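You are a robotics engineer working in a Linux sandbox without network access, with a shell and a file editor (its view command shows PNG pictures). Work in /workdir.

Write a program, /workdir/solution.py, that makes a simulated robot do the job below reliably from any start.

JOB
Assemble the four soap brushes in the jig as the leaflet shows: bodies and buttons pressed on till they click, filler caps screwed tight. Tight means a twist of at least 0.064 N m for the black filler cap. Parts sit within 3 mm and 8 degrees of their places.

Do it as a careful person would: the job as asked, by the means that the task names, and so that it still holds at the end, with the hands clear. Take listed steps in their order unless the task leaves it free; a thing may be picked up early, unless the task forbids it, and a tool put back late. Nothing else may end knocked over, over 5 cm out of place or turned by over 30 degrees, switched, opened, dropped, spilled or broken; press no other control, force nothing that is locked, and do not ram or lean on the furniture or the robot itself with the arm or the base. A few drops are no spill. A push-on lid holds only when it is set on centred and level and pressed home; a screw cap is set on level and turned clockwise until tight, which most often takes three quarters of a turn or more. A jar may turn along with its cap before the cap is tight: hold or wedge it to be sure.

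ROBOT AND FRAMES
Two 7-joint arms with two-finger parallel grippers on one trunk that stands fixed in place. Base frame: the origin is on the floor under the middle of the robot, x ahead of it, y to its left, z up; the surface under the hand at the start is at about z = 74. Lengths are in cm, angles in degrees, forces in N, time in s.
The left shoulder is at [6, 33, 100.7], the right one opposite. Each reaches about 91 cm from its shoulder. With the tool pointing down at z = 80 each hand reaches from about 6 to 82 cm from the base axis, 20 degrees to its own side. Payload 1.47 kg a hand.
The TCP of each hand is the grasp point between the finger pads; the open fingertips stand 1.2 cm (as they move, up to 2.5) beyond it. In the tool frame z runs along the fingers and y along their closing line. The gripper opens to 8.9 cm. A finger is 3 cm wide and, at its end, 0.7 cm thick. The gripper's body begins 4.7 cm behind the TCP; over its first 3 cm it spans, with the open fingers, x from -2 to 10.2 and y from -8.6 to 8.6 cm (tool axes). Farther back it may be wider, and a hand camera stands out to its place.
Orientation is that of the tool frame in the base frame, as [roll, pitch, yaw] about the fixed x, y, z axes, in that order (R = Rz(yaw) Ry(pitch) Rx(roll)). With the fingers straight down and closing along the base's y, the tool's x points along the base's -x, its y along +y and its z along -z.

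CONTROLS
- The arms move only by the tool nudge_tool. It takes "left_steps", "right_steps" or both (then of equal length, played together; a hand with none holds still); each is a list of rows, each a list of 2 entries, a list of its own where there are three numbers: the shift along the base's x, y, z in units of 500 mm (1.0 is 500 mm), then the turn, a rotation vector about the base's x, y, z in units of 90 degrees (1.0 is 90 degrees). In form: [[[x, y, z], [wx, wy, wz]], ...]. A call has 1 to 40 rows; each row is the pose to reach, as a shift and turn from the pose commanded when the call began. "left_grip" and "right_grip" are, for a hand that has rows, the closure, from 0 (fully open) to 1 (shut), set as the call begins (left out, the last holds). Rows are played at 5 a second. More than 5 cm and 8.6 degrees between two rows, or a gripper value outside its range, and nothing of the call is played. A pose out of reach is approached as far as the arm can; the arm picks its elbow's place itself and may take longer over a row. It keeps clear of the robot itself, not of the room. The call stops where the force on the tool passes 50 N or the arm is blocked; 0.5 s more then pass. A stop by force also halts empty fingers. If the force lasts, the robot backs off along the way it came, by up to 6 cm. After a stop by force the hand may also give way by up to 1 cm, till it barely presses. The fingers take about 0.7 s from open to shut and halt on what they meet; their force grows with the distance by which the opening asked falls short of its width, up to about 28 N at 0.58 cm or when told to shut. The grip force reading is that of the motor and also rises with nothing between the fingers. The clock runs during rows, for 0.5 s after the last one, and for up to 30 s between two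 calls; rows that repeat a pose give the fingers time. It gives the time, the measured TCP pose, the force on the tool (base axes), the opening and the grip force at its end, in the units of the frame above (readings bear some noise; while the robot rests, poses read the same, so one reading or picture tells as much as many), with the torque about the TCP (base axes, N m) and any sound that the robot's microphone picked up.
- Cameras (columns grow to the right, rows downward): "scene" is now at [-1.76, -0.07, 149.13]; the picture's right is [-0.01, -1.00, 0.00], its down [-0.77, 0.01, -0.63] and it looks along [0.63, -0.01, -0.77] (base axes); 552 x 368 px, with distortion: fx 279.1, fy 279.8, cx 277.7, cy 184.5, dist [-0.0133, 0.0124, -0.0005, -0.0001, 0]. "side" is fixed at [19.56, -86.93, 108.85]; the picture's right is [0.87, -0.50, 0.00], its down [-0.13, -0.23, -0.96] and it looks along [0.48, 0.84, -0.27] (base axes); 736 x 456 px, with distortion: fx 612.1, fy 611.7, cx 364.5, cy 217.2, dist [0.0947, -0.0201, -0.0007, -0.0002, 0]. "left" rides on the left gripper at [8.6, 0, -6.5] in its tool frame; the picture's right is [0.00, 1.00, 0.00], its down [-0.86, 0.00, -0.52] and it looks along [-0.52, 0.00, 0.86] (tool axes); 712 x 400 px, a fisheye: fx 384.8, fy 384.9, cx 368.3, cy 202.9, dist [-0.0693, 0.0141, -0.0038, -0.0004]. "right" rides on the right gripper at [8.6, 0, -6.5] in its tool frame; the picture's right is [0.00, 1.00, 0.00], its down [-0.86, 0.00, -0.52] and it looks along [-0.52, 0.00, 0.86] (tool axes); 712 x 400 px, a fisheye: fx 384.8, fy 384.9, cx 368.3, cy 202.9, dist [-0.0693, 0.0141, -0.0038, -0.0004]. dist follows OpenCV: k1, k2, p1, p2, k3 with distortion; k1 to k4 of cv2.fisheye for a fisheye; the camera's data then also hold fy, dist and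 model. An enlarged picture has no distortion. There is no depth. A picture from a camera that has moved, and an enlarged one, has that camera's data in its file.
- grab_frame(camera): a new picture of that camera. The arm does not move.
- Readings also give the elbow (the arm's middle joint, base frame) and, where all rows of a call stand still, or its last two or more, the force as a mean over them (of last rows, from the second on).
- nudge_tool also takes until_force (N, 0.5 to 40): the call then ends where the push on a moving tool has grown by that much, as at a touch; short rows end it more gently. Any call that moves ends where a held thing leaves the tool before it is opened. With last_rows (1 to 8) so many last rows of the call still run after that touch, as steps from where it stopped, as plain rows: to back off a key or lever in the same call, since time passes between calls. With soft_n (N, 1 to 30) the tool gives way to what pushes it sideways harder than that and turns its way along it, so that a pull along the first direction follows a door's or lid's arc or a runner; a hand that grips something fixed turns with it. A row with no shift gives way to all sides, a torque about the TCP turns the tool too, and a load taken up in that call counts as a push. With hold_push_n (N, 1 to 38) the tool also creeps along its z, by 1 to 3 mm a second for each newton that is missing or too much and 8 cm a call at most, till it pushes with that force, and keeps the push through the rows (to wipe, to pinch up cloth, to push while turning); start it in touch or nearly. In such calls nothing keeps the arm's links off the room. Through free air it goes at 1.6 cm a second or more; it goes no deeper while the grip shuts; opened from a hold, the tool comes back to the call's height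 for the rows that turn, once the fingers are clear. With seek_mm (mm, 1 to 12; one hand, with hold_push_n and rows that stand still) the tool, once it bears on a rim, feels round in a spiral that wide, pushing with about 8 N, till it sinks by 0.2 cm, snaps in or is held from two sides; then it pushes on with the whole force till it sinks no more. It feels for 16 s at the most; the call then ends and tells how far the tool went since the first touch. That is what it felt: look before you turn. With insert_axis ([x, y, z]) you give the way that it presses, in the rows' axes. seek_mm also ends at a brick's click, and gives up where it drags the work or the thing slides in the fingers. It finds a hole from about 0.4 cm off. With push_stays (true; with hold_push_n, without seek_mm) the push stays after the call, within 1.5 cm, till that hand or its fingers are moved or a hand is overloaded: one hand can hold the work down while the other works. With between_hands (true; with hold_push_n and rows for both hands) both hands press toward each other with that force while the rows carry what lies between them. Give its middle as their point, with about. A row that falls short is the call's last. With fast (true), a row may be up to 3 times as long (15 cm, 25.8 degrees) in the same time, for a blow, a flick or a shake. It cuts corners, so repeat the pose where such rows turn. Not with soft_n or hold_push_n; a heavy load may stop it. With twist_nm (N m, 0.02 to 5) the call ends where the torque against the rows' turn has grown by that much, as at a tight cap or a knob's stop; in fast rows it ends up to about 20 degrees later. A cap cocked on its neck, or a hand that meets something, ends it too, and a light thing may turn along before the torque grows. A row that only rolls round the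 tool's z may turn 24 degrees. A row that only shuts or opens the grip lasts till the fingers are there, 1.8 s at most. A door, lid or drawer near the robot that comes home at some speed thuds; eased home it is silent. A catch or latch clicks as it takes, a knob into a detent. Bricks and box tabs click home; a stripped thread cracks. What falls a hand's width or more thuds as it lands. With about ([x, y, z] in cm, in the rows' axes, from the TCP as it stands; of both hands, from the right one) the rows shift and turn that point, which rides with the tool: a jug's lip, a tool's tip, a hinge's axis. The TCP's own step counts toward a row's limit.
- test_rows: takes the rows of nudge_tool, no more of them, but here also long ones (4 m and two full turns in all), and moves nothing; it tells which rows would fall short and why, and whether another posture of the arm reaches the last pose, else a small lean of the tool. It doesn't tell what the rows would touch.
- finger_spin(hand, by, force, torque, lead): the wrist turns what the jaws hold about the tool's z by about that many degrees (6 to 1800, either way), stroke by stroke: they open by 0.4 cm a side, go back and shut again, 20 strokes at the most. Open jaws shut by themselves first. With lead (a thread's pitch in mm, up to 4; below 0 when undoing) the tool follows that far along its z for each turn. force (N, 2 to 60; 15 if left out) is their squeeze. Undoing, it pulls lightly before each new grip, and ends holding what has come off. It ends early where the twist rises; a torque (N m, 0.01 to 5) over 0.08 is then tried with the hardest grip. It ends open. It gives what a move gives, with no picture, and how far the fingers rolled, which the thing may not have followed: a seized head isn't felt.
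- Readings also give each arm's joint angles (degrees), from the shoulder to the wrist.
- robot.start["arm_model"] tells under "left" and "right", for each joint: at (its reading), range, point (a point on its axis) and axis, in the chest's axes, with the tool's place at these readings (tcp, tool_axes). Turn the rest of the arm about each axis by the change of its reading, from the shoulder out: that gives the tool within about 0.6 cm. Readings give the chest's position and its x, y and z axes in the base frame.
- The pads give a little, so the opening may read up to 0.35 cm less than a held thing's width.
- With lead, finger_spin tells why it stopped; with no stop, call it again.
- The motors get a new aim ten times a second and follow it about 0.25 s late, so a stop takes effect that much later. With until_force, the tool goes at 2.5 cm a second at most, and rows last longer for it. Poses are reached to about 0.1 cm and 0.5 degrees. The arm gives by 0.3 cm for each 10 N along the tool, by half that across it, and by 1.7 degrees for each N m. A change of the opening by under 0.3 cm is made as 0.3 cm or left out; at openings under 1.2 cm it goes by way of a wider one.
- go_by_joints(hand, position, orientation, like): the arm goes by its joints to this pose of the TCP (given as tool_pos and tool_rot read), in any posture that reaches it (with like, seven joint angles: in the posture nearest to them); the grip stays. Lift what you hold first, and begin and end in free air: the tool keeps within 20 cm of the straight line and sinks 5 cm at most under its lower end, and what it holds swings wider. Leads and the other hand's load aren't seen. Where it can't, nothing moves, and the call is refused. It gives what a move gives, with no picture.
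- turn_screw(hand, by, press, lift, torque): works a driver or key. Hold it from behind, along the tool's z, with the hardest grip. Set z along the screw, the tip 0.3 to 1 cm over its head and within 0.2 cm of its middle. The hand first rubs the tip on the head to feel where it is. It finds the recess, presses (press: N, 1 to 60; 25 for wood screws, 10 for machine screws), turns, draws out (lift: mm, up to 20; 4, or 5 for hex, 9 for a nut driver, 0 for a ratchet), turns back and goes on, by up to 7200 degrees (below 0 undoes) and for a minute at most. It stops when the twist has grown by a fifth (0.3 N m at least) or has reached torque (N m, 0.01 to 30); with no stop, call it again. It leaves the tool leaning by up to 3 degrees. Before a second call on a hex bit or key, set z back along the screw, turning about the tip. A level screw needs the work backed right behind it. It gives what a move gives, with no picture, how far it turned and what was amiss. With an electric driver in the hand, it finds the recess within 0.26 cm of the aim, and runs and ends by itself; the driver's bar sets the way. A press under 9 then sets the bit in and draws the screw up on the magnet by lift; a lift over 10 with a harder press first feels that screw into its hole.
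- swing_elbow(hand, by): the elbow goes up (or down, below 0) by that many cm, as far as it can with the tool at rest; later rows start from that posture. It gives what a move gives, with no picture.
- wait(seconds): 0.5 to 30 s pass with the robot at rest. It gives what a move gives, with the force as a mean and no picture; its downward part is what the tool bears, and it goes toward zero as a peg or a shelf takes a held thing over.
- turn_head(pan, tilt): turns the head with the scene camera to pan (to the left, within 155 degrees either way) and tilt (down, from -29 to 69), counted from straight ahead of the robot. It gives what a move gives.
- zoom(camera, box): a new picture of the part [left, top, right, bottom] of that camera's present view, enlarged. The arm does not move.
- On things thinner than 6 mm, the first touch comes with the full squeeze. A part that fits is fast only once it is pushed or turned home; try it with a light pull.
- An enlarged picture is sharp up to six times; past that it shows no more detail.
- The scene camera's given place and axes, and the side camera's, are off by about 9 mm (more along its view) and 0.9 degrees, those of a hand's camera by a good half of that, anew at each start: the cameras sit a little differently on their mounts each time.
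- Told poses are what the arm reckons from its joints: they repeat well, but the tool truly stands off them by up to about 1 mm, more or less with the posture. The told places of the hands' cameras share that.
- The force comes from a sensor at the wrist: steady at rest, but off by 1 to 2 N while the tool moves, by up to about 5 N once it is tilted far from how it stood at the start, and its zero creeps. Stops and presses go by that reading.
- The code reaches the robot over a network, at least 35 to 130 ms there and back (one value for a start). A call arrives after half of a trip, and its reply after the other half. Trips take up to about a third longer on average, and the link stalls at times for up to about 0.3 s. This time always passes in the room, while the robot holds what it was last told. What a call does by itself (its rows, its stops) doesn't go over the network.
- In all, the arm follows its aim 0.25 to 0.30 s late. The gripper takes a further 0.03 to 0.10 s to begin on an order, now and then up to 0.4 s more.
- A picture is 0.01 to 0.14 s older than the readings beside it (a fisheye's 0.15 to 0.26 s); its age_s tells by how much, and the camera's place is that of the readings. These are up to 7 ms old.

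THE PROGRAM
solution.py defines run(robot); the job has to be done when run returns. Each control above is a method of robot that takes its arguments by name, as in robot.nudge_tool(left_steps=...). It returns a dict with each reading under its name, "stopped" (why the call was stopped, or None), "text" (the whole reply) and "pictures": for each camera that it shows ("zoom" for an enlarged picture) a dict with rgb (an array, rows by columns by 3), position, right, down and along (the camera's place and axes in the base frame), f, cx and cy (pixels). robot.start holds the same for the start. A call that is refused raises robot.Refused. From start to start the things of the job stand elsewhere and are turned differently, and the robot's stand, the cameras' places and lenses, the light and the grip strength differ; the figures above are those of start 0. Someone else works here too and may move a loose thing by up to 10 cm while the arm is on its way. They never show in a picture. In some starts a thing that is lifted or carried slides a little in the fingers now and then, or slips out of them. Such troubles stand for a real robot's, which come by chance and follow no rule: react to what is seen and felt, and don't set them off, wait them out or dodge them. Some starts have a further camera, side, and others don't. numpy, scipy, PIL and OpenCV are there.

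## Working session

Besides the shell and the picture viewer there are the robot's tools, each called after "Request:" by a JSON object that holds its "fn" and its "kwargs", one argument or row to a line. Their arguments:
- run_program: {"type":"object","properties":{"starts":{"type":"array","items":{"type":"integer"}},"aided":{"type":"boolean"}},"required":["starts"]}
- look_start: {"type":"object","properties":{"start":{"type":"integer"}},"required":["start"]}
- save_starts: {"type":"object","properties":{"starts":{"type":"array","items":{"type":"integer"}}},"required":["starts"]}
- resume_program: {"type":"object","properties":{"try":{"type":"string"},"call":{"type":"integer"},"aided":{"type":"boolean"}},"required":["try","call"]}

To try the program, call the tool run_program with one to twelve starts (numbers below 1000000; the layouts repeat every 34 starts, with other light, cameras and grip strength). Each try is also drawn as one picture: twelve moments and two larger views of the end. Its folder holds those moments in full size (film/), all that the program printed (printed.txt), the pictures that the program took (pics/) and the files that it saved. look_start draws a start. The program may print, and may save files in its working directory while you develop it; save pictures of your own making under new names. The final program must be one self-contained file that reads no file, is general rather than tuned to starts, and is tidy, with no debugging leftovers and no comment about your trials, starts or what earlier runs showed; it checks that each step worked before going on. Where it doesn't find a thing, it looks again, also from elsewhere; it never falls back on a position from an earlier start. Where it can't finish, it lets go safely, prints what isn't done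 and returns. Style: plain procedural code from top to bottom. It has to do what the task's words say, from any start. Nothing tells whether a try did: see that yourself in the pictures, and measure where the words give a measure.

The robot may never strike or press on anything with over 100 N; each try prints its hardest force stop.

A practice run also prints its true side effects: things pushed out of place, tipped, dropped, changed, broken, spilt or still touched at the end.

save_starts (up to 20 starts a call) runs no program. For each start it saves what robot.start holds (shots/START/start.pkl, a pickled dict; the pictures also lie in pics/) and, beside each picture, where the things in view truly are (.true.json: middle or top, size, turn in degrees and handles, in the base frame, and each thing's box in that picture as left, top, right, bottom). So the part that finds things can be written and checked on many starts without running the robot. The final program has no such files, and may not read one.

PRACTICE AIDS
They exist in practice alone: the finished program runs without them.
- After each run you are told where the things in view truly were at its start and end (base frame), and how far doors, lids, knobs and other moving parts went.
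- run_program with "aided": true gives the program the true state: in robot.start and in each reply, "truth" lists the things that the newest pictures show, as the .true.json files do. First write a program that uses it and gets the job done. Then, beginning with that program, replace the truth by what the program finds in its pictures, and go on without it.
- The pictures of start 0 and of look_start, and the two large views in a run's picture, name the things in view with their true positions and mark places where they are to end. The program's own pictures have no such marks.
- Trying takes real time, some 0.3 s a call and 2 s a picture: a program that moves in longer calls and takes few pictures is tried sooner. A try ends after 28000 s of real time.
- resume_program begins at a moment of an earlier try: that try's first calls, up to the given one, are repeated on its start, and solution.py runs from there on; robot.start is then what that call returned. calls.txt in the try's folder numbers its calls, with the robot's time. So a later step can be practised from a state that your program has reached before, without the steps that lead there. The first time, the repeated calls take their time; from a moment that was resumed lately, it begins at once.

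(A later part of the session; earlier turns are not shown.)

```bash
cd /workdir; cat src/10_core.py src/20_camera.py src/30_space.py
```

```text
"""Assembles four soap brushes in their jig, in the order of the leaflet.

Lengths are in cm, angles in degrees, forces in N. A pose is a 4 x 4 matrix. The jig's frame has
its origin on the plate in the middle of the row of pockets, with x toward the cradles. A part's
frame has its origin in the middle of its underside (a body's: under its bore), with z upward.
"""
import functools

import cv2
import numpy as np
from scipy.optimize import least_squares
from scipy.spatial import KDTree
from scipy.spatial.transform import Rotation

HANDS = ("left", "right")
SHOULDER = {"left": np.array([6.0, 33.0, 100.7]), "right": np.array([6.0, -33.0, 100.7])}
FULL_OPENING = 8.88
UP = np.array([0.0, 0.0, 1.0])
HUES = {"green": 122.0, "blue": 211.0, "pink": 341.0, "yellow": 49.0, "orange": 17.0}
BRUSH_COLOURS = ("green", "blue", "pink", "yellow")
KINDS = ("pad", "body", "plunger", "button", "cap")
ROUND = {"plunger": "white", "button": "orange", "cap": "black"}

TABLE_Z = 74.0
PLATE_HEIGHT = 2.1
MAT_HEIGHT = 0.9
STATION_Y = (9.9, 3.3, -3.3, -9.9)
LABEL_X = -3.72
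NECK_X = 11.2

state = {}


# ---------------------------------------------------------------- geometry

def turn(axis, angle):
    """Rotation matrix about a named base axis or about a vector."""
    if isinstance(axis, str):
        axis = np.eye(3)["xyz".index(axis)]
    return Rotation.from_rotvec(np.asarray(axis, float) * angle, degrees=True).as_matrix()


def pose_of(position=(0, 0, 0), rotation=np.eye(3)):
    pose = np.eye(4)
    pose[:3, :3], pose[:3, 3] = rotation, position
    return pose


def shifted(pose, shift):
    return pose_of(pose[:3, 3] + shift, pose[:3, :3])


def inverse(pose):
    return np.linalg.inv(pose)


def carried(pose, points):
    """Points given in a frame, expressed outside it. Takes one pose or a stack of them."""
    points = np.asarray(points, float)
    origin = pose[..., :3, 3] if points.ndim == 1 else pose[..., None, :3, 3]
    return points @ np.swapaxes(pose[..., :3, :3], -1, -2) + origin


def unit(vectors):
    return vectors / np.maximum(np.linalg.norm(vectors, axis=-1, keepdims=True), 1e-9)


def wrap(angle):
    return (angle + 180.0) % 360.0 - 180.0


def heading(vectors):
    return np.degrees(np.arctan2(vectors[..., 1], vectors[..., 0]))


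def angle_between(first, second):
    return np.degrees(np.arccos(np.clip(np.sum(first * second, axis=-1), -1.0, 1.0)))


def rotation_vector(rotation):
    return Rotation.from_matrix(rotation).as_rotvec(degrees=True)


def tool_rotation(yaw, tilt=0.0):
    """Fingers down with the camera on the side that yaw points to; tilt swings them that way."""
    return turn("z", yaw) @ turn("y", -tilt) @ np.diag([1.0, -1.0, -1.0])


def fingertip(width):
    """How far the fingertips stand beyond the TCP at an opening."""
    return np.interp(width, [0, 1.2, 2.2, 3.2, 4, 5, 7, FULL_OPENING],
                     [2.46, 2.53, 2.53, 2.5, 2.44, 2.27, 1.89, 1.24])


CAMERA_MOUNT = pose_of([8.62, 0.0, -6.45], turn("y", -31.2) @ turn("z", 90))


# ---------------------------------------------------------------- moving the arms

def command(name, **arguments):
    state["reply"] = getattr(state["robot"], name)(**arguments)
    return state["reply"]


def reading(hand, name):
    return np.array(state["reply"][hand + "_" + name], float)


def tool_pose(hand):
    rotation = Rotation.from_euler("xyz", reading(hand, "tool_rot"), degrees=True)
    return pose_of(reading(hand, "tool_pos"), rotation.as_matrix())


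def rows_for(poses, base):
    return [[((pose[:3, 3] - base[:3, 3]) / 50).tolist(),
             (rotation_vector(pose[:3, :3] @ base[:3, :3].T) / 90).tolist()] for pose in poses]


def play(hand, poses, width=None, loaded=False, **options):
    """Plays poses as rows and keeps track of the commanded pose. Returns why it stopped, if so."""
    if width is not None:
        options[hand + "_grip"] = float(np.clip(1 - width / FULL_OPENING, 0, 1))
    options[hand + "_steps"] = rows_for(poses, state["aim"][hand])
    reply = command("nudge_tool", **options)
    state["clicked"] |= "heard: snap" in reply["text"]
    error = tool_pose(hand)[:3, 3] - poses[-1][:3, 3]
    twist = rotation_vector(tool_pose(hand)[:3, :3] @ poses[-1][:3, :3].T)
    astray = np.linalg.norm(error) > 0.5 or np.linalg.norm(twist) > 4
    pressing = loaded or astray and np.linalg.norm(reading(hand, "contact_force")) > 6
    if reply["stopped"] or ("out of reach" in reply["text"] if pressing else astray):
        if not reply["stopped"]: log("      SHORT", error, twist, reading(hand, "joint angles"))  # DEV
        state["aim"][hand], state["trust"][hand] = tool_pose(hand), 1
        return reply["stopped"] or "fell short"
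    state["aim"][hand] = poses[-1]
    if pressing and not loaded:
        log("      BLOCKED", error, twist, reading(hand, "contact_force"))
        return "blocked"
    if not loaded:
        state["trust"][hand] = min(state["trust"][hand] + 1, 4)
        share = 1 / state["trust"][hand]
        state["aim"][hand] = pose_of(poses[-1][:3, 3] + share * error,
                                     turn(twist, share / 2) @ poses[-1][:3, :3])
    return None


def lean_and_yaw(pose):
    """Splits the tool's orientation into a lean (a level rotation vector) and a yaw."""
    axis = np.cross(-UP, pose[:3, 2])
    lean = unit(axis) * angle_between(-UP, pose[:3, 2])
    return lean, heading(turn(lean, -1) @ pose[:3, 0])


def between(hand, start, end, step=4.0, wrist=0.0):
    """Rows from start to end. The yaw goes the way round that keeps the last joint in range."""
    (lean0, yaw0), (lean1, yaw1) = lean_and_yaw(start), lean_and_yaw(end)
    bearing0, bearing1 = (heading(pose[:3, 3] - SHOULDER[hand]) for pose in (start, end))
    yaw0 = bearing0 + wrist + wrap(yaw0 - bearing0 - wrist)
    yaw1 = bearing1 + wrap(yaw1 - bearing1)
    if abs(wrap(yaw1 - yaw0)) < 20:
        yaw1 = yaw0 + wrap(yaw1 - yaw0)
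    way = end[:3, 3] - start[:3, 3]
    count = int(max(np.linalg.norm(way) / step,
                    np.hypot(np.linalg.norm(lean1 - lean0), yaw1 - yaw0) / 7.5)) + 1
    return [pose_of(start[:3, 3] + way * share,
                    turn(lean0 + (lean1 - lean0) * share, 1)
                    @ tool_rotation(yaw0 + (yaw1 - yaw0) * share))
            for share in np.arange(1, count + 1) / count]


def move(hand, *waypoints, width=None, settle=0, step=4.0):
    """Goes through free air by straight legs. Returns why it stopped, if it did."""
    wrist = reading(hand, "joint angles")[6] * (1 if hand == "left" else -1)
    poses, start = [], state["aim"][hand]
    for waypoint in waypoints:
        leg = between(hand, start, waypoint, step, wrist if abs(wrist) > 120 else 0.0)
        if len(leg) > 2:
            leg = (between(hand, start, leg[0], step / 2, wrist) + leg[1:-1]
                   + between(hand, leg[-2], waypoint, step / 2.5))
        poses += leg
        start = waypoint
    poses += [start] * settle
    while poses:
        turns = [np.linalg.norm(row[1]) for row in rows_for(poses[:40], state["aim"][hand])]
        count = next((index for index, size in enumerate(turns) if size > 1.8), len(turns))
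        stopped = play(hand, poses[:count], width)
        if stopped:
            return stopped
        poses = poses[count:]
    return None


def swing_to(hand, pose):
    """Goes by the joints into the posture with the elbow up, which rows alone would drift away from."""
    side, bearing = (1 if hand == "right" else -1), heading(pose[:3, 3] - SHOULDER[hand])
    like = [side * bearing, 0, 0, 120, 0, 70, side * wrap(bearing - lean_and_yaw(pose)[1])]
    try:
        command("go_by_joints", hand=hand, position=pose[:3, 3].tolist(), like=[float(angle) for angle in like],
                orientation=Rotation.from_matrix(pose[:3, :3]).as_euler("xyz", degrees=True).tolist())
        log("      swing", hand, tool_pose(hand)[:3, 3], reading(hand, "joint angles"))
        state["aim"][hand], state["trust"][hand] = tool_pose(hand), 1
    except state["robot"].Refused:
        log("      SWING REFUSED", hand, tool_pose(hand)[:3, 3], reading(hand, "joint angles"), traceback.format_exc()[-200:])
        move(hand, pose)


def wound_up(hand, limits):
    """Whether one of the four joints that turn about the arm's length has gone beyond its limit."""
    return np.any(np.abs(reading(hand, "joint angles")[::2]) > limits)


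def set_width(hand, width):
    return play(hand, [state["aim"][hand]], width, loaded=True)


# ---------------------------------------------------------------- cameras

def view_of(camera, picture):
    """A picture with its camera's corrected pose and with its colour cast taken out."""
    axes = np.array([picture["right"], picture["down"], picture["along"]], float).T
    told = pose_of(picture["position"], Rotation.from_matrix(axes).as_matrix())
    return {"camera": camera, "told": told, "pose": told @ state["mount_error"][camera],
            "image": picture["rgb"].astype(np.float32) * state["white"][camera],
            "focal": np.array([picture["f"], picture.get("fy", picture["f"])]),
            "middle": np.array([picture["cx"], picture["cy"]]),
            "model": picture.get("model"), "dist": picture.get("dist")}


def project(view, points):
    local = (np.asarray(points, float) - view["pose"][:3, 3]) @ view["pose"][:3, :3]
    flat = local[..., :2] / np.maximum(local[..., 2:], 1e-3)
    radius = np.maximum(np.linalg.norm(flat, axis=-1, keepdims=True), 1e-9)
    if view["model"] == "fisheye":
        angle = np.arctan(radius)
        flat = flat * angle / radius * np.polyval([*view["dist"][::-1], 1.0], angle ** 2)
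    elif view["model"]:
        flat = flat * np.polyval([view["dist"][1], view["dist"][0], 1.0], radius ** 2)
    return flat * view["focal"] + view["middle"]


def in_picture(view, pixels, margin=2):
    size = np.array(view["image"].shape[1::-1])
    return np.all((pixels > margin) & (pixels < size - 1 - margin), axis=-1)


def sample(image, pixels, border=cv2.BORDER_REPLICATE):
    """Reads an image at a two-dimensional array of pixels."""
    pixels = np.clip(pixels, -5000, 5000).astype(np.float32)
    return cv2.remap(image, pixels[..., 0], pixels[..., 1], cv2.INTER_LINEAR, borderMode=border)


def take(camera, points=None):
    """A new picture; with points, enlarged on them. A hand's picture is placed by its tool's readings."""
    robot, lens = state["robot"], state["lens"][camera]
    told = tool_pose(camera) @ CAMERA_MOUNT if camera in HANDS else lens["told"]
    if points is None:
        picture = robot.grab_frame(camera=camera)["pictures"][camera]
    else:
        pixels = project(dict(lens, pose=told @ state["mount_error"][camera]), points)
        size = np.array(lens["image"].shape[1::-1])
        low = np.clip(pixels.min(0), 0, size - 40)
        high = np.clip(pixels.max(0), low + 40, size)
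        picture = robot.zoom(camera=camera, box=[int(value) for value in (*low, *high)])["pictures"]["zoom"]
    if camera in HANDS:
        state["offsets"][camera].append(told[:3, 3] - picture["position"])
        picture = dict(picture, position=picture["position"] + np.median(state["offsets"][camera][-7:], axis=0))
        log("      mount", camera, state["offsets"][camera][-1], told[:3, 3])
    view = view_of(camera, picture)
    if points is None:
        state["lens"][camera] = view
    return view


def around(point, radius):
    return point + radius * np.vstack([np.eye(3), -np.eye(3)])


def floor_grid(frame, xs, ys, height, cell):
    """A level grid of points in a frame; rows run along its x, columns along its y."""
    x, y = np.meshgrid(np.arange(*xs, cell), np.arange(*ys, cell), indexing="ij")
    return carried(frame, np.stack([x, y, np.full(x.shape, height)], -1).reshape(-1, 3)).reshape(*x.shape, 3)


def from_above(view, grid):
    return sample(view["image"], project(view, grid), cv2.BORDER_CONSTANT)


def blur(image, sigma):
    return cv2.GaussianBlur(image.astype(np.float32), (0, 0), sigma)


def ramp(values, low, high):
    return np.clip((values - low) / (high - low), 0, 1)


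def hue_and_saturation(image):
    """Brightness beyond that of matt plastic counts as sheen and does not lessen the saturation."""
    hsv = cv2.cvtColor(np.maximum(image, 1).astype(np.float32), cv2.COLOR_RGB2HSV)
    return hsv[..., 0], hsv[..., 1] * hsv[..., 2] / (np.minimum(hsv[..., 2], 150) + 8)


def colour_mask(image, colour):
    """How much each pixel looks like the plastic of that colour, from 0 to 1."""
    hue, saturation = hue_and_saturation(image)
    if colour == "black":
        return ramp(image[..., 0], 105, 80) * ramp(image[..., 0] / (image[..., 2] + 6), 1.3, 1.1)
    if colour == "white":
        return ramp(image[..., 0], 70, 95) * ramp(saturation, 0.32, 0.22)
    spread, least = {"green": (45, 0.15), "blue": (28, 0.30), "pink": (22, 0.2),
                     "yellow": (13, 0.42), "orange": (16, 0.58)}[colour]
    return (ramp(np.abs(wrap(hue - HUES[colour])), spread + 4, spread - 4)
            * ramp(saturation, least - 0.05, least + 0.05))


# ---------------------------------------------------------------- finding the jig

def label_points(jig):
    return carried(jig, [[LABEL_X, y, 0.05] for y in STATION_Y])


def tint_of(image):
    """Colour without brightness; a colour cast only adds a constant to it."""
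    logs = np.log(image + 12)
    return logs - logs.mean(-1, keepdims=True)


def label_tints():
    """The direction in which each label's colour differs from grey, one column a colour."""
    hsv = np.float32([[[HUES[colour], 0.5, 200] for colour in BRUSH_COLOURS]])
    return unit(tint_of(cv2.cvtColor(hsv, cv2.COLOR_HSV2RGB)[0])).T


def search_jig(view):
    """Finds the row of four coloured labels, each before a dark pocket. Returns how clear it is and the jig's pose."""
    cell, best = 0.2, (0.0, None)
    for yaw in range(-30, 31, 3):
        frame = pose_of([60, 0, TABLE_Z + PLATE_HEIGHT], turn("z", yaw))
        grid = floor_grid(frame, (-35, 35), (-50, 50), 0, cell)
        image = cv2.blur(from_above(view, grid), (11, 3))
        tint, level = tint_of(image) @ label_tints(), np.log(image.mean(-1) + 12)
        beside = [np.roll(tint, shift, (0, 1)) for shift in ((0, 16), (0, -16), (8, 0), (-8, 0))]
        wall = np.min([np.roll(level, -behind, 0) for behind in range(5, 10)], axis=0)
        floor = np.max([np.roll(level, -behind, 0) for behind in range(14, 26, 2)], axis=0)
        label = (tint - np.max(beside, axis=0)) * ramp(floor - wall, 0.3, 0.7)[..., None]
        stations = np.array([np.roll(label, -round(y / cell), 1) for y in STATION_Y])
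        row = np.minimum(stations.max(-1).min(0), stations.max(0).min(-1))
        if row.max() > best[0]:
            middle = grid[np.unravel_index(row.argmax(), row.shape)]
            best = (row.max(), pose_of(middle, frame[:3, :3]) @ pose_of([-LABEL_X, 0, 0]))
    return best


def find_labels(view, jig, slack):
    """The pixel and the colour of each label that is wholly seen within slack of its place."""
    cell, found = 0.04, {}
    for index, y in enumerate(STATION_Y):
        eye = carried(inverse(jig), view["pose"][:3, 3])
        grid = floor_grid(jig, (LABEL_X - 1 - slack, LABEL_X + 1 + slack), (y - 3.2, y + 3.2), 0.05, cell)
        if eye[0] - LABEL_X > 0.36 * eye[2] or not in_picture(view, project(view, grid[40:-40, 30:-30])).all():
            continue
        image = blur(from_above(view, grid), 1.5)
        shade = image / np.maximum(image.mean(-1, keepdims=True), 0.6 * np.percentile(image, 75))
        shade -= shade.mean(-1, keepdims=True)
        strengths = (shade - np.median(shade, axis=(0, 1))) @ label_tints()
        for colour, strength in zip(BRUSH_COLOURS, np.moveaxis(strengths, -1, 0)):
            level = np.sort(strength, axis=None)[-int(1.2 / cell ** 2)]
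            count, _, boxes, middles = cv2.connectedComponentsWithStats(np.uint8(strength > 0.55 * level))
            for box, middle in zip(boxes[1:count] * cell, middles[1:count]):
                whole = 2.5 < box[2] < 3.3 and 0.7 < box[3] < 1.6 and box[4] * cell > 0.7 * box[2] * box[3]
                if whole and level > found.get(index, (0.1,))[0]:
                    point = sample(grid.astype(np.float32), middle[None, None])[0, 0]
                    found[index] = (level, project(view, point), colour)
    return {index: label[1:] for index, label in found.items()}


def mount_pose(error):
    return pose_of(error[:3], turn(error[3:6], 1))


def fit_mount(views, labels, jig, jig_is_known):
    """Fits a camera's mounting error, and the jig's pose unless it is known, to the labels' pixels."""
    def jig_pose(values):
        return pose_of(jig[:3, 3] + values[6:9], turn("z", values[9]) @ jig[:3, :3])

    def misfit(values):
        points, gaps = label_points(jig_pose(values)), []
        for view, found in zip(views, labels):
            pixels = project(dict(view, pose=view["told"] @ mount_pose(values)), points)
            gaps += [pixels[index] - pixel for index, (pixel, _) in found.items()]
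        spread = [0.5] * 6 + ([0.001] * 4 if jig_is_known else [5, 5, 0.04, 5])
        return np.concatenate(gaps + [0.5 * values / spread])

    result = least_squares(misfit, np.zeros(10), loss="soft_l1")
    return mount_pose(result.x), jig_pose(result.x), np.median(np.abs(result.fun[:-10]))


def balance_white(camera, views, jig):
    """Sets a camera's colour gains so that the mat beside the jig shows as a faintly blue mid grey."""
    colours = []
    for view in views:
        grid = floor_grid(jig, (-6, 16), (-41, 41), MAT_HEIGHT - PLATE_HEIGHT, 0.5)
        beside = np.abs(carried(inverse(jig), grid.reshape(-1, 3))[:, 1]) > 16
        image = from_above(view, grid).reshape(-1, 3)
        colours.append(image[beside & (image.min(-1) > 50)])
    mat = np.concatenate(colours)
    tint, level = np.median(tint_of(mat), axis=0), np.median(mat.mean(-1))
    state["white"][camera] *= np.float32([0.955, 1.01, 1.035] / np.exp(1.1 * tint) * 125 / level)


# ---------------------------------------------------------------- room to move

def box_corners(xs, ys, zs):
    return np.array([[x, y, z] for x in xs for y in ys for z in zs], float)


def disc_corners(radius, zs, x=0.0, y=0.0):
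    angles = np.radians(np.arange(0, 360, 30))
    return np.array([[x + radius * np.cos(a), y + radius * np.sin(a), z] for a in angles for z in zs])


MAT_Z, FLOOR_Z = MAT_HEIGHT - PLATE_HEIGHT, -PLATE_HEIGHT
MAT = box_corners((-6.2, 17.2), (-42, 42), (FLOOR_Z, MAT_Z))
PLATE = box_corners((-4.4, 15.4), (-13.7, 13.7), (MAT_Z, 0))
FENCES = [box_corners((-5.1, 16.1), (-5, 5), (MAT_Z, -0.3)), box_corners((0.5, 10.5), (-14.4, 14.4), (MAT_Z, -0.3))]
POCKETS = [box_corners((-2.78, 2.78), (y - 1.98, y + 1.98), (0, 1.05)) for y in STATION_Y]
CRADLES = [box_corners((10.3, 12.1), (y - 2.1, y + 2.1), (0, 3.25)) for y in STATION_Y]
HOLDERS = [disc_corners(0.95, (MAT_Z, MAT_Z + 0.45), 6.5, -19.4 - 5.8 * index) for index in range(4)]
BINS = [box_corners((20.5, 46), (26, 60), (FLOOR_Z, 8.5)), box_corners((-10, 18), (46, 66), (FLOOR_Z, 4.5))]
BLOCKS = {
    "pad": [box_corners((-2.3, 2.3), (-1.5, 1.5), (0, 2.2)), disc_corners(0.6, (2.2, 2.6))],
    "body": [box_corners((-2.7, 3), (-1.72, 1.72), (0, 2)), box_corners((3, 13.35), (-1.5, 1.5), (0, 2)),
             disc_corners(0.7, (2, 2.8), NECK_X)],
    "plunger": [disc_corners(0.6, (0, 2.4))],
    "button": [disc_corners(1.1, (0, 1.3))],
    "cap": [disc_corners(1.1, (0, 1.4))],
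}
MIDDLE = {"pad": np.array([0, 0, 1.85]), "body": np.array([5.3, 0, 1.0]), "plunger": np.array([0, 0, 1.2]),
          "button": np.array([0, 0, 0.65]), "cap": np.array([0, 0, 0.7])}
PARKED = {hand: pose_of([34, 1.45 * SHOULDER[hand][1], 103], tool_rotation(0, 10)) for hand in HANDS}
READY = {hand: pose_of([60, 0.75 * SHOULDER[hand][1], 94], tool_rotation(0)) for hand in HANDS}
EASY_LIMITS, LOADED_LIMITS = (110, 85, 125, 165), (140, 140, 140, 168)
MAP_CELL, MAP_CORNER, MAP_SIZE = 0.1, np.array([-45.0, -75.0]), (920, 1500)


def map_cells(points):
    bench = state["bench"]
    flat = (points[..., :2] - bench[:2, 3]) @ bench[:2, :2]
    return np.clip(np.rint((flat - MAP_CORNER) / MAP_CELL), 0, np.array(MAP_SIZE) - 1).astype(np.int32)


def height_map(blocks):
    """Heights above the floor of the table with convex blocks standing on it."""
    heights = np.full(MAP_SIZE, state["bench"][2, 3] + FLOOR_Z, np.float32)
    for block in sorted(blocks, key=lambda corners: corners[:, 2].max()):
        hull = cv2.convexHull(np.ascontiguousarray(map_cells(block)[:, ::-1]))
        cv2.fillConvexPoly(heights, hull, float(block[:, 2].max()))
    return heights


def height_at(heights, points):
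    cells = map_cells(points)
    return heights[cells[..., 0], cells[..., 1]]


def middle_of(part):
    return carried(part["pose"], MIDDLE[part["kind"]])


def blocks_of(part):
    return [carried(part["pose"], block) for block in BLOCKS[part["kind"]]]


def leaflet_blocks():
    """The leaflet that leans behind the jig, as a flight of steps."""
    return [box_corners((25 + 0.42 * rise, 46), (state["leaflet end"], 27), (FLOOR_Z, FLOOR_Z + rise + 1.5))
            for rise in np.arange(0, 28, 1.5)]


def obstacles(*ignored):
    """Height maps of all but the ignored parts, widened by a narrow, a middling and a wide margin."""
    blocks = [carried(state["bench"], block)
              for block in [MAT, PLATE] + FENCES + POCKETS + CRADLES + HOLDERS + BINS + leaflet_blocks()]
    for part in state["parts"]:
        if not any(part is other for other in ignored):
            blocks += blocks_of(part)
    heights = height_map(blocks)
    return [cv2.dilate(heights, cv2.getStructuringElement(cv2.MORPH_ELLIPSE, (size, size))) for size in (3, 9, 17)]


def finger_points(narrow, wide):
    """The outside of both fingers as they move between two openings, in the tool's frame."""
    tip, points = fingertip(narrow), []
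    for side in (-1, 1):
        for y in np.linspace(narrow / 2, wide / 2 + 0.72, 3):
            points += [[x, side * y, tip] for x in np.linspace(-1.5, 1.5, 7)]
            points += [[x, side * y, tip - back] for x in (-1.5, 1.5) for back in (0.6, 1.2, 2, 3)]
        points += [[x, side * (wide / 2 + 1.45), tip - back] for x in (-1.3, -0.45, 0.45, 1.3) for back in (0.95, 2.4)]
    return np.array(points)


def hand_points(wide):
    """The outside of the knuckles, the gripper's body, the camera and the wrist, in the tool's frame."""
    points = [[x, y, z] for z, out in ((-1.2, 2.7), (-3, 4.2)) for x in (-1.9, 1.9)
              for y in np.linspace(-wide / 2 - out, wide / 2 + out, 7)]
    points += [[x, y, z] for z in (-4.7, -7.7) for x in (-2, 2) for y in np.linspace(-1, 1, 9) * (4.6 + wide / 2)]
    points += [[x, y, z] for z in (-4.7, -8) for x in (6, 10.2) for y in (-3, -1, 1, 3)]
    points += [[-5.9, y, z] for y in (-1.8, 1.8) for z in (-8, -12)]
    return np.vstack([points, disc_corners(3.9, (-9, -12)), disc_corners(5.5, (-15,)), disc_corners(6.5, (-20,))])


def clearance(poses, points, heights):
    """How far the lowest of the points stays above the map at each pose."""
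    placed = carried(poses, points)
    return np.min(placed[..., 2] - height_at(heights, placed), axis=-1)


def stretch(hand, poses):
    """Distance from the shoulder to the wrist, which is 64.9 when the arm is straight."""
    to_shoulder = SHOULDER[hand] - carried(poses, [0, 0, -24.7])
    along = np.sum(to_shoulder * poses[..., :3, 2], axis=-1)
    return np.hypot(along, np.sqrt(np.sum(to_shoulder ** 2, axis=-1) - along ** 2) - 7.6)


def strain(hand, poses):
    """How awkward poses are for an arm; infinite where it should not go."""
    length = stretch(hand, poses)
    outward = poses[..., :3, 3] - SHOULDER[hand]
    wind = np.abs(wrap(heading(poses[..., :3, 0] + poses[..., :3, 2] * poses[..., 2:3, 0]) - heading(outward)))
    lean = angle_between(poses[..., :3, 2], -UP)
    across = heading(outward) * (1 if hand == "right" else -1)
    cost = (3 * ramp(length, 61, 64.3) ** 2 + ramp(length, 36, 26) + 3 * ramp(length, 26, 15) + (wind / 110) ** 2
            + (lean / 40) ** 2 + 2 * ramp(wind, 125, 155) + 3 * ramp(across, 40, 70))
    forward = np.abs(wrap(heading(poses[..., :3, 2]) - heading(outward))) < 45
    most_wind = np.maximum(np.interp(lean, [25, 45], [155, 60]), 115 * forward)
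    return np.where((length < 64.3) & (length > 15.5) & (wind < most_wind) & (lean < 57), cost, np.inf)


def pass_over(hand, goal, width=None, load=None, settle=0):
    """Goes to a pose, over whatever lies between. The load is the part in the hand."""
    start, opening = state["aim"][hand], max(float(reading(hand, "width")), width or 0)
    points = [finger_points(0, opening), hand_points(opening)]
    if load:
        points += [carried(load["grasp"], block) for block in BLOCKS[load["kind"]]]
    way = np.array(between(hand, start, goal, step=0.7))
    way = np.array([step for pair in zip([start, *way], way) for step in between(hand, *pair, step=0.35)])
    heights = obstacles(load)[2]
    if np.linalg.norm(goal[:2, 3] - start[:2, 3]) > 5:
        heights = np.maximum(heights, state["bench"][2, 3] + MAT_Z + 2.2)
    lack = 1.2 - clearance(way, np.vstack(points), heights)
    height = np.max(np.where(lack > 0, way[:, 2, 3] + lack, 0))
    corners = [shifted(pose, UP * (height - pose[2, 3])) for pose in (start, goal) if height > pose[2, 3] + 0.2]
    return move(hand, *corners, goal, width=width, settle=settle)


def park(load=None):
    """Takes the busy hand to its side of the table, out of the other's way and of the head's view."""
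    hand, state["busy"] = state["busy"], None
    if hand:
        pass_over(hand, (PARKED if wound_up(hand, EASY_LIMITS) else READY)[hand], load=load)
        swing_to(hand, PARKED[hand])


def travel(hand, goal, width=None, load=None, settle=1):
    """Gives a hand its turn and takes it to a pose; once more from its parking place if the arm winds itself up."""
    for last in (False, True):
        if state["busy"] != hand:
            park()
            swing_to(hand, READY[hand])
            state["busy"] = hand
        stopped = pass_over(hand, goal, width, load, settle)
        if last or not wound_up(hand, LOADED_LIMITS if load else EASY_LIMITS):
            return stopped
        log("WOUND UP", hand, bool(load), goal[:3, 3], reading(hand, "joint angles"))
        park(load)


def eye_pose(point, yaw, tilt, distance, above):
    """The tool pose that has a point so many degrees above the middle of the hand's picture."""
    rotation = tool_rotation(yaw, tilt)
    sight = rotation @ CAMERA_MOUNT[:3, :3] @ turn("x", above)[:, 2]
    return pose_of(point - sight * distance - rotation @ CAMERA_MOUNT[:3, 3], rotation)


def viewpoint(hand, point, distance, earlier=()):
    """A clear pose to look at a point from, at an angle to the earlier views."""
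    bearing = heading(point - SHOULDER[hand])
    poses = np.array([eye_pose(point, bearing + yaw, tilt, distance, above) for yaw in range(-75, 76, 15)
                      for tilt in range(0, 46, 9) for above in (-8, 0, 8, 15)])
    sights = unit(carried(poses, CAMERA_MOUNT[:3, 3]) - point)
    points = np.vstack([finger_points(FULL_OPENING, FULL_OPENING), hand_points(FULL_OPENING)])
    heights = np.maximum(obstacles()[2], state["bench"][2, 3] + MAT_Z + 2)
    cost = strain(hand, poses) + ((angle_between(sights, UP) - 27) / 12) ** 2
    cost += np.where(clearance(poses, points, heights) < 1.5, np.inf, 0) + 3 * ramp(stretch(hand, poses), 60, 63)
    lines = point + sights[:, None] * np.arange(3.0, 12.0, 0.5)[:, None]
    cost += 5 * np.any(lines[..., 2] < height_at(heights, lines), axis=1)
    for view in earlier:
        cost += 6 * ramp(angle_between(sights, unit(view["pose"][:3, 3] - point)), 36, 0)
    return poses[np.argmin(cost)] if np.isfinite(cost.min()) else None


def looking_hand(point, distance):
    """The nearer of the hands that can look at a point; the busy one is favoured."""
    return min(HANDS, key=lambda hand: (viewpoint(hand, point, distance) is None,
                                        np.linalg.norm(point - SHOULDER[hand]) - 4 * (hand == state["busy"])))


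def look(hand, point, radius, distance, earlier=()):
    """An enlarged picture of a place from a new viewpoint, or None if there is no such viewpoint."""
    pose = viewpoint(hand, point, distance, earlier)
    if pose is None:
        return None
    travel(hand, pose, width=FULL_OPENING, settle=2)
    return take(hand, around(point, radius))
```

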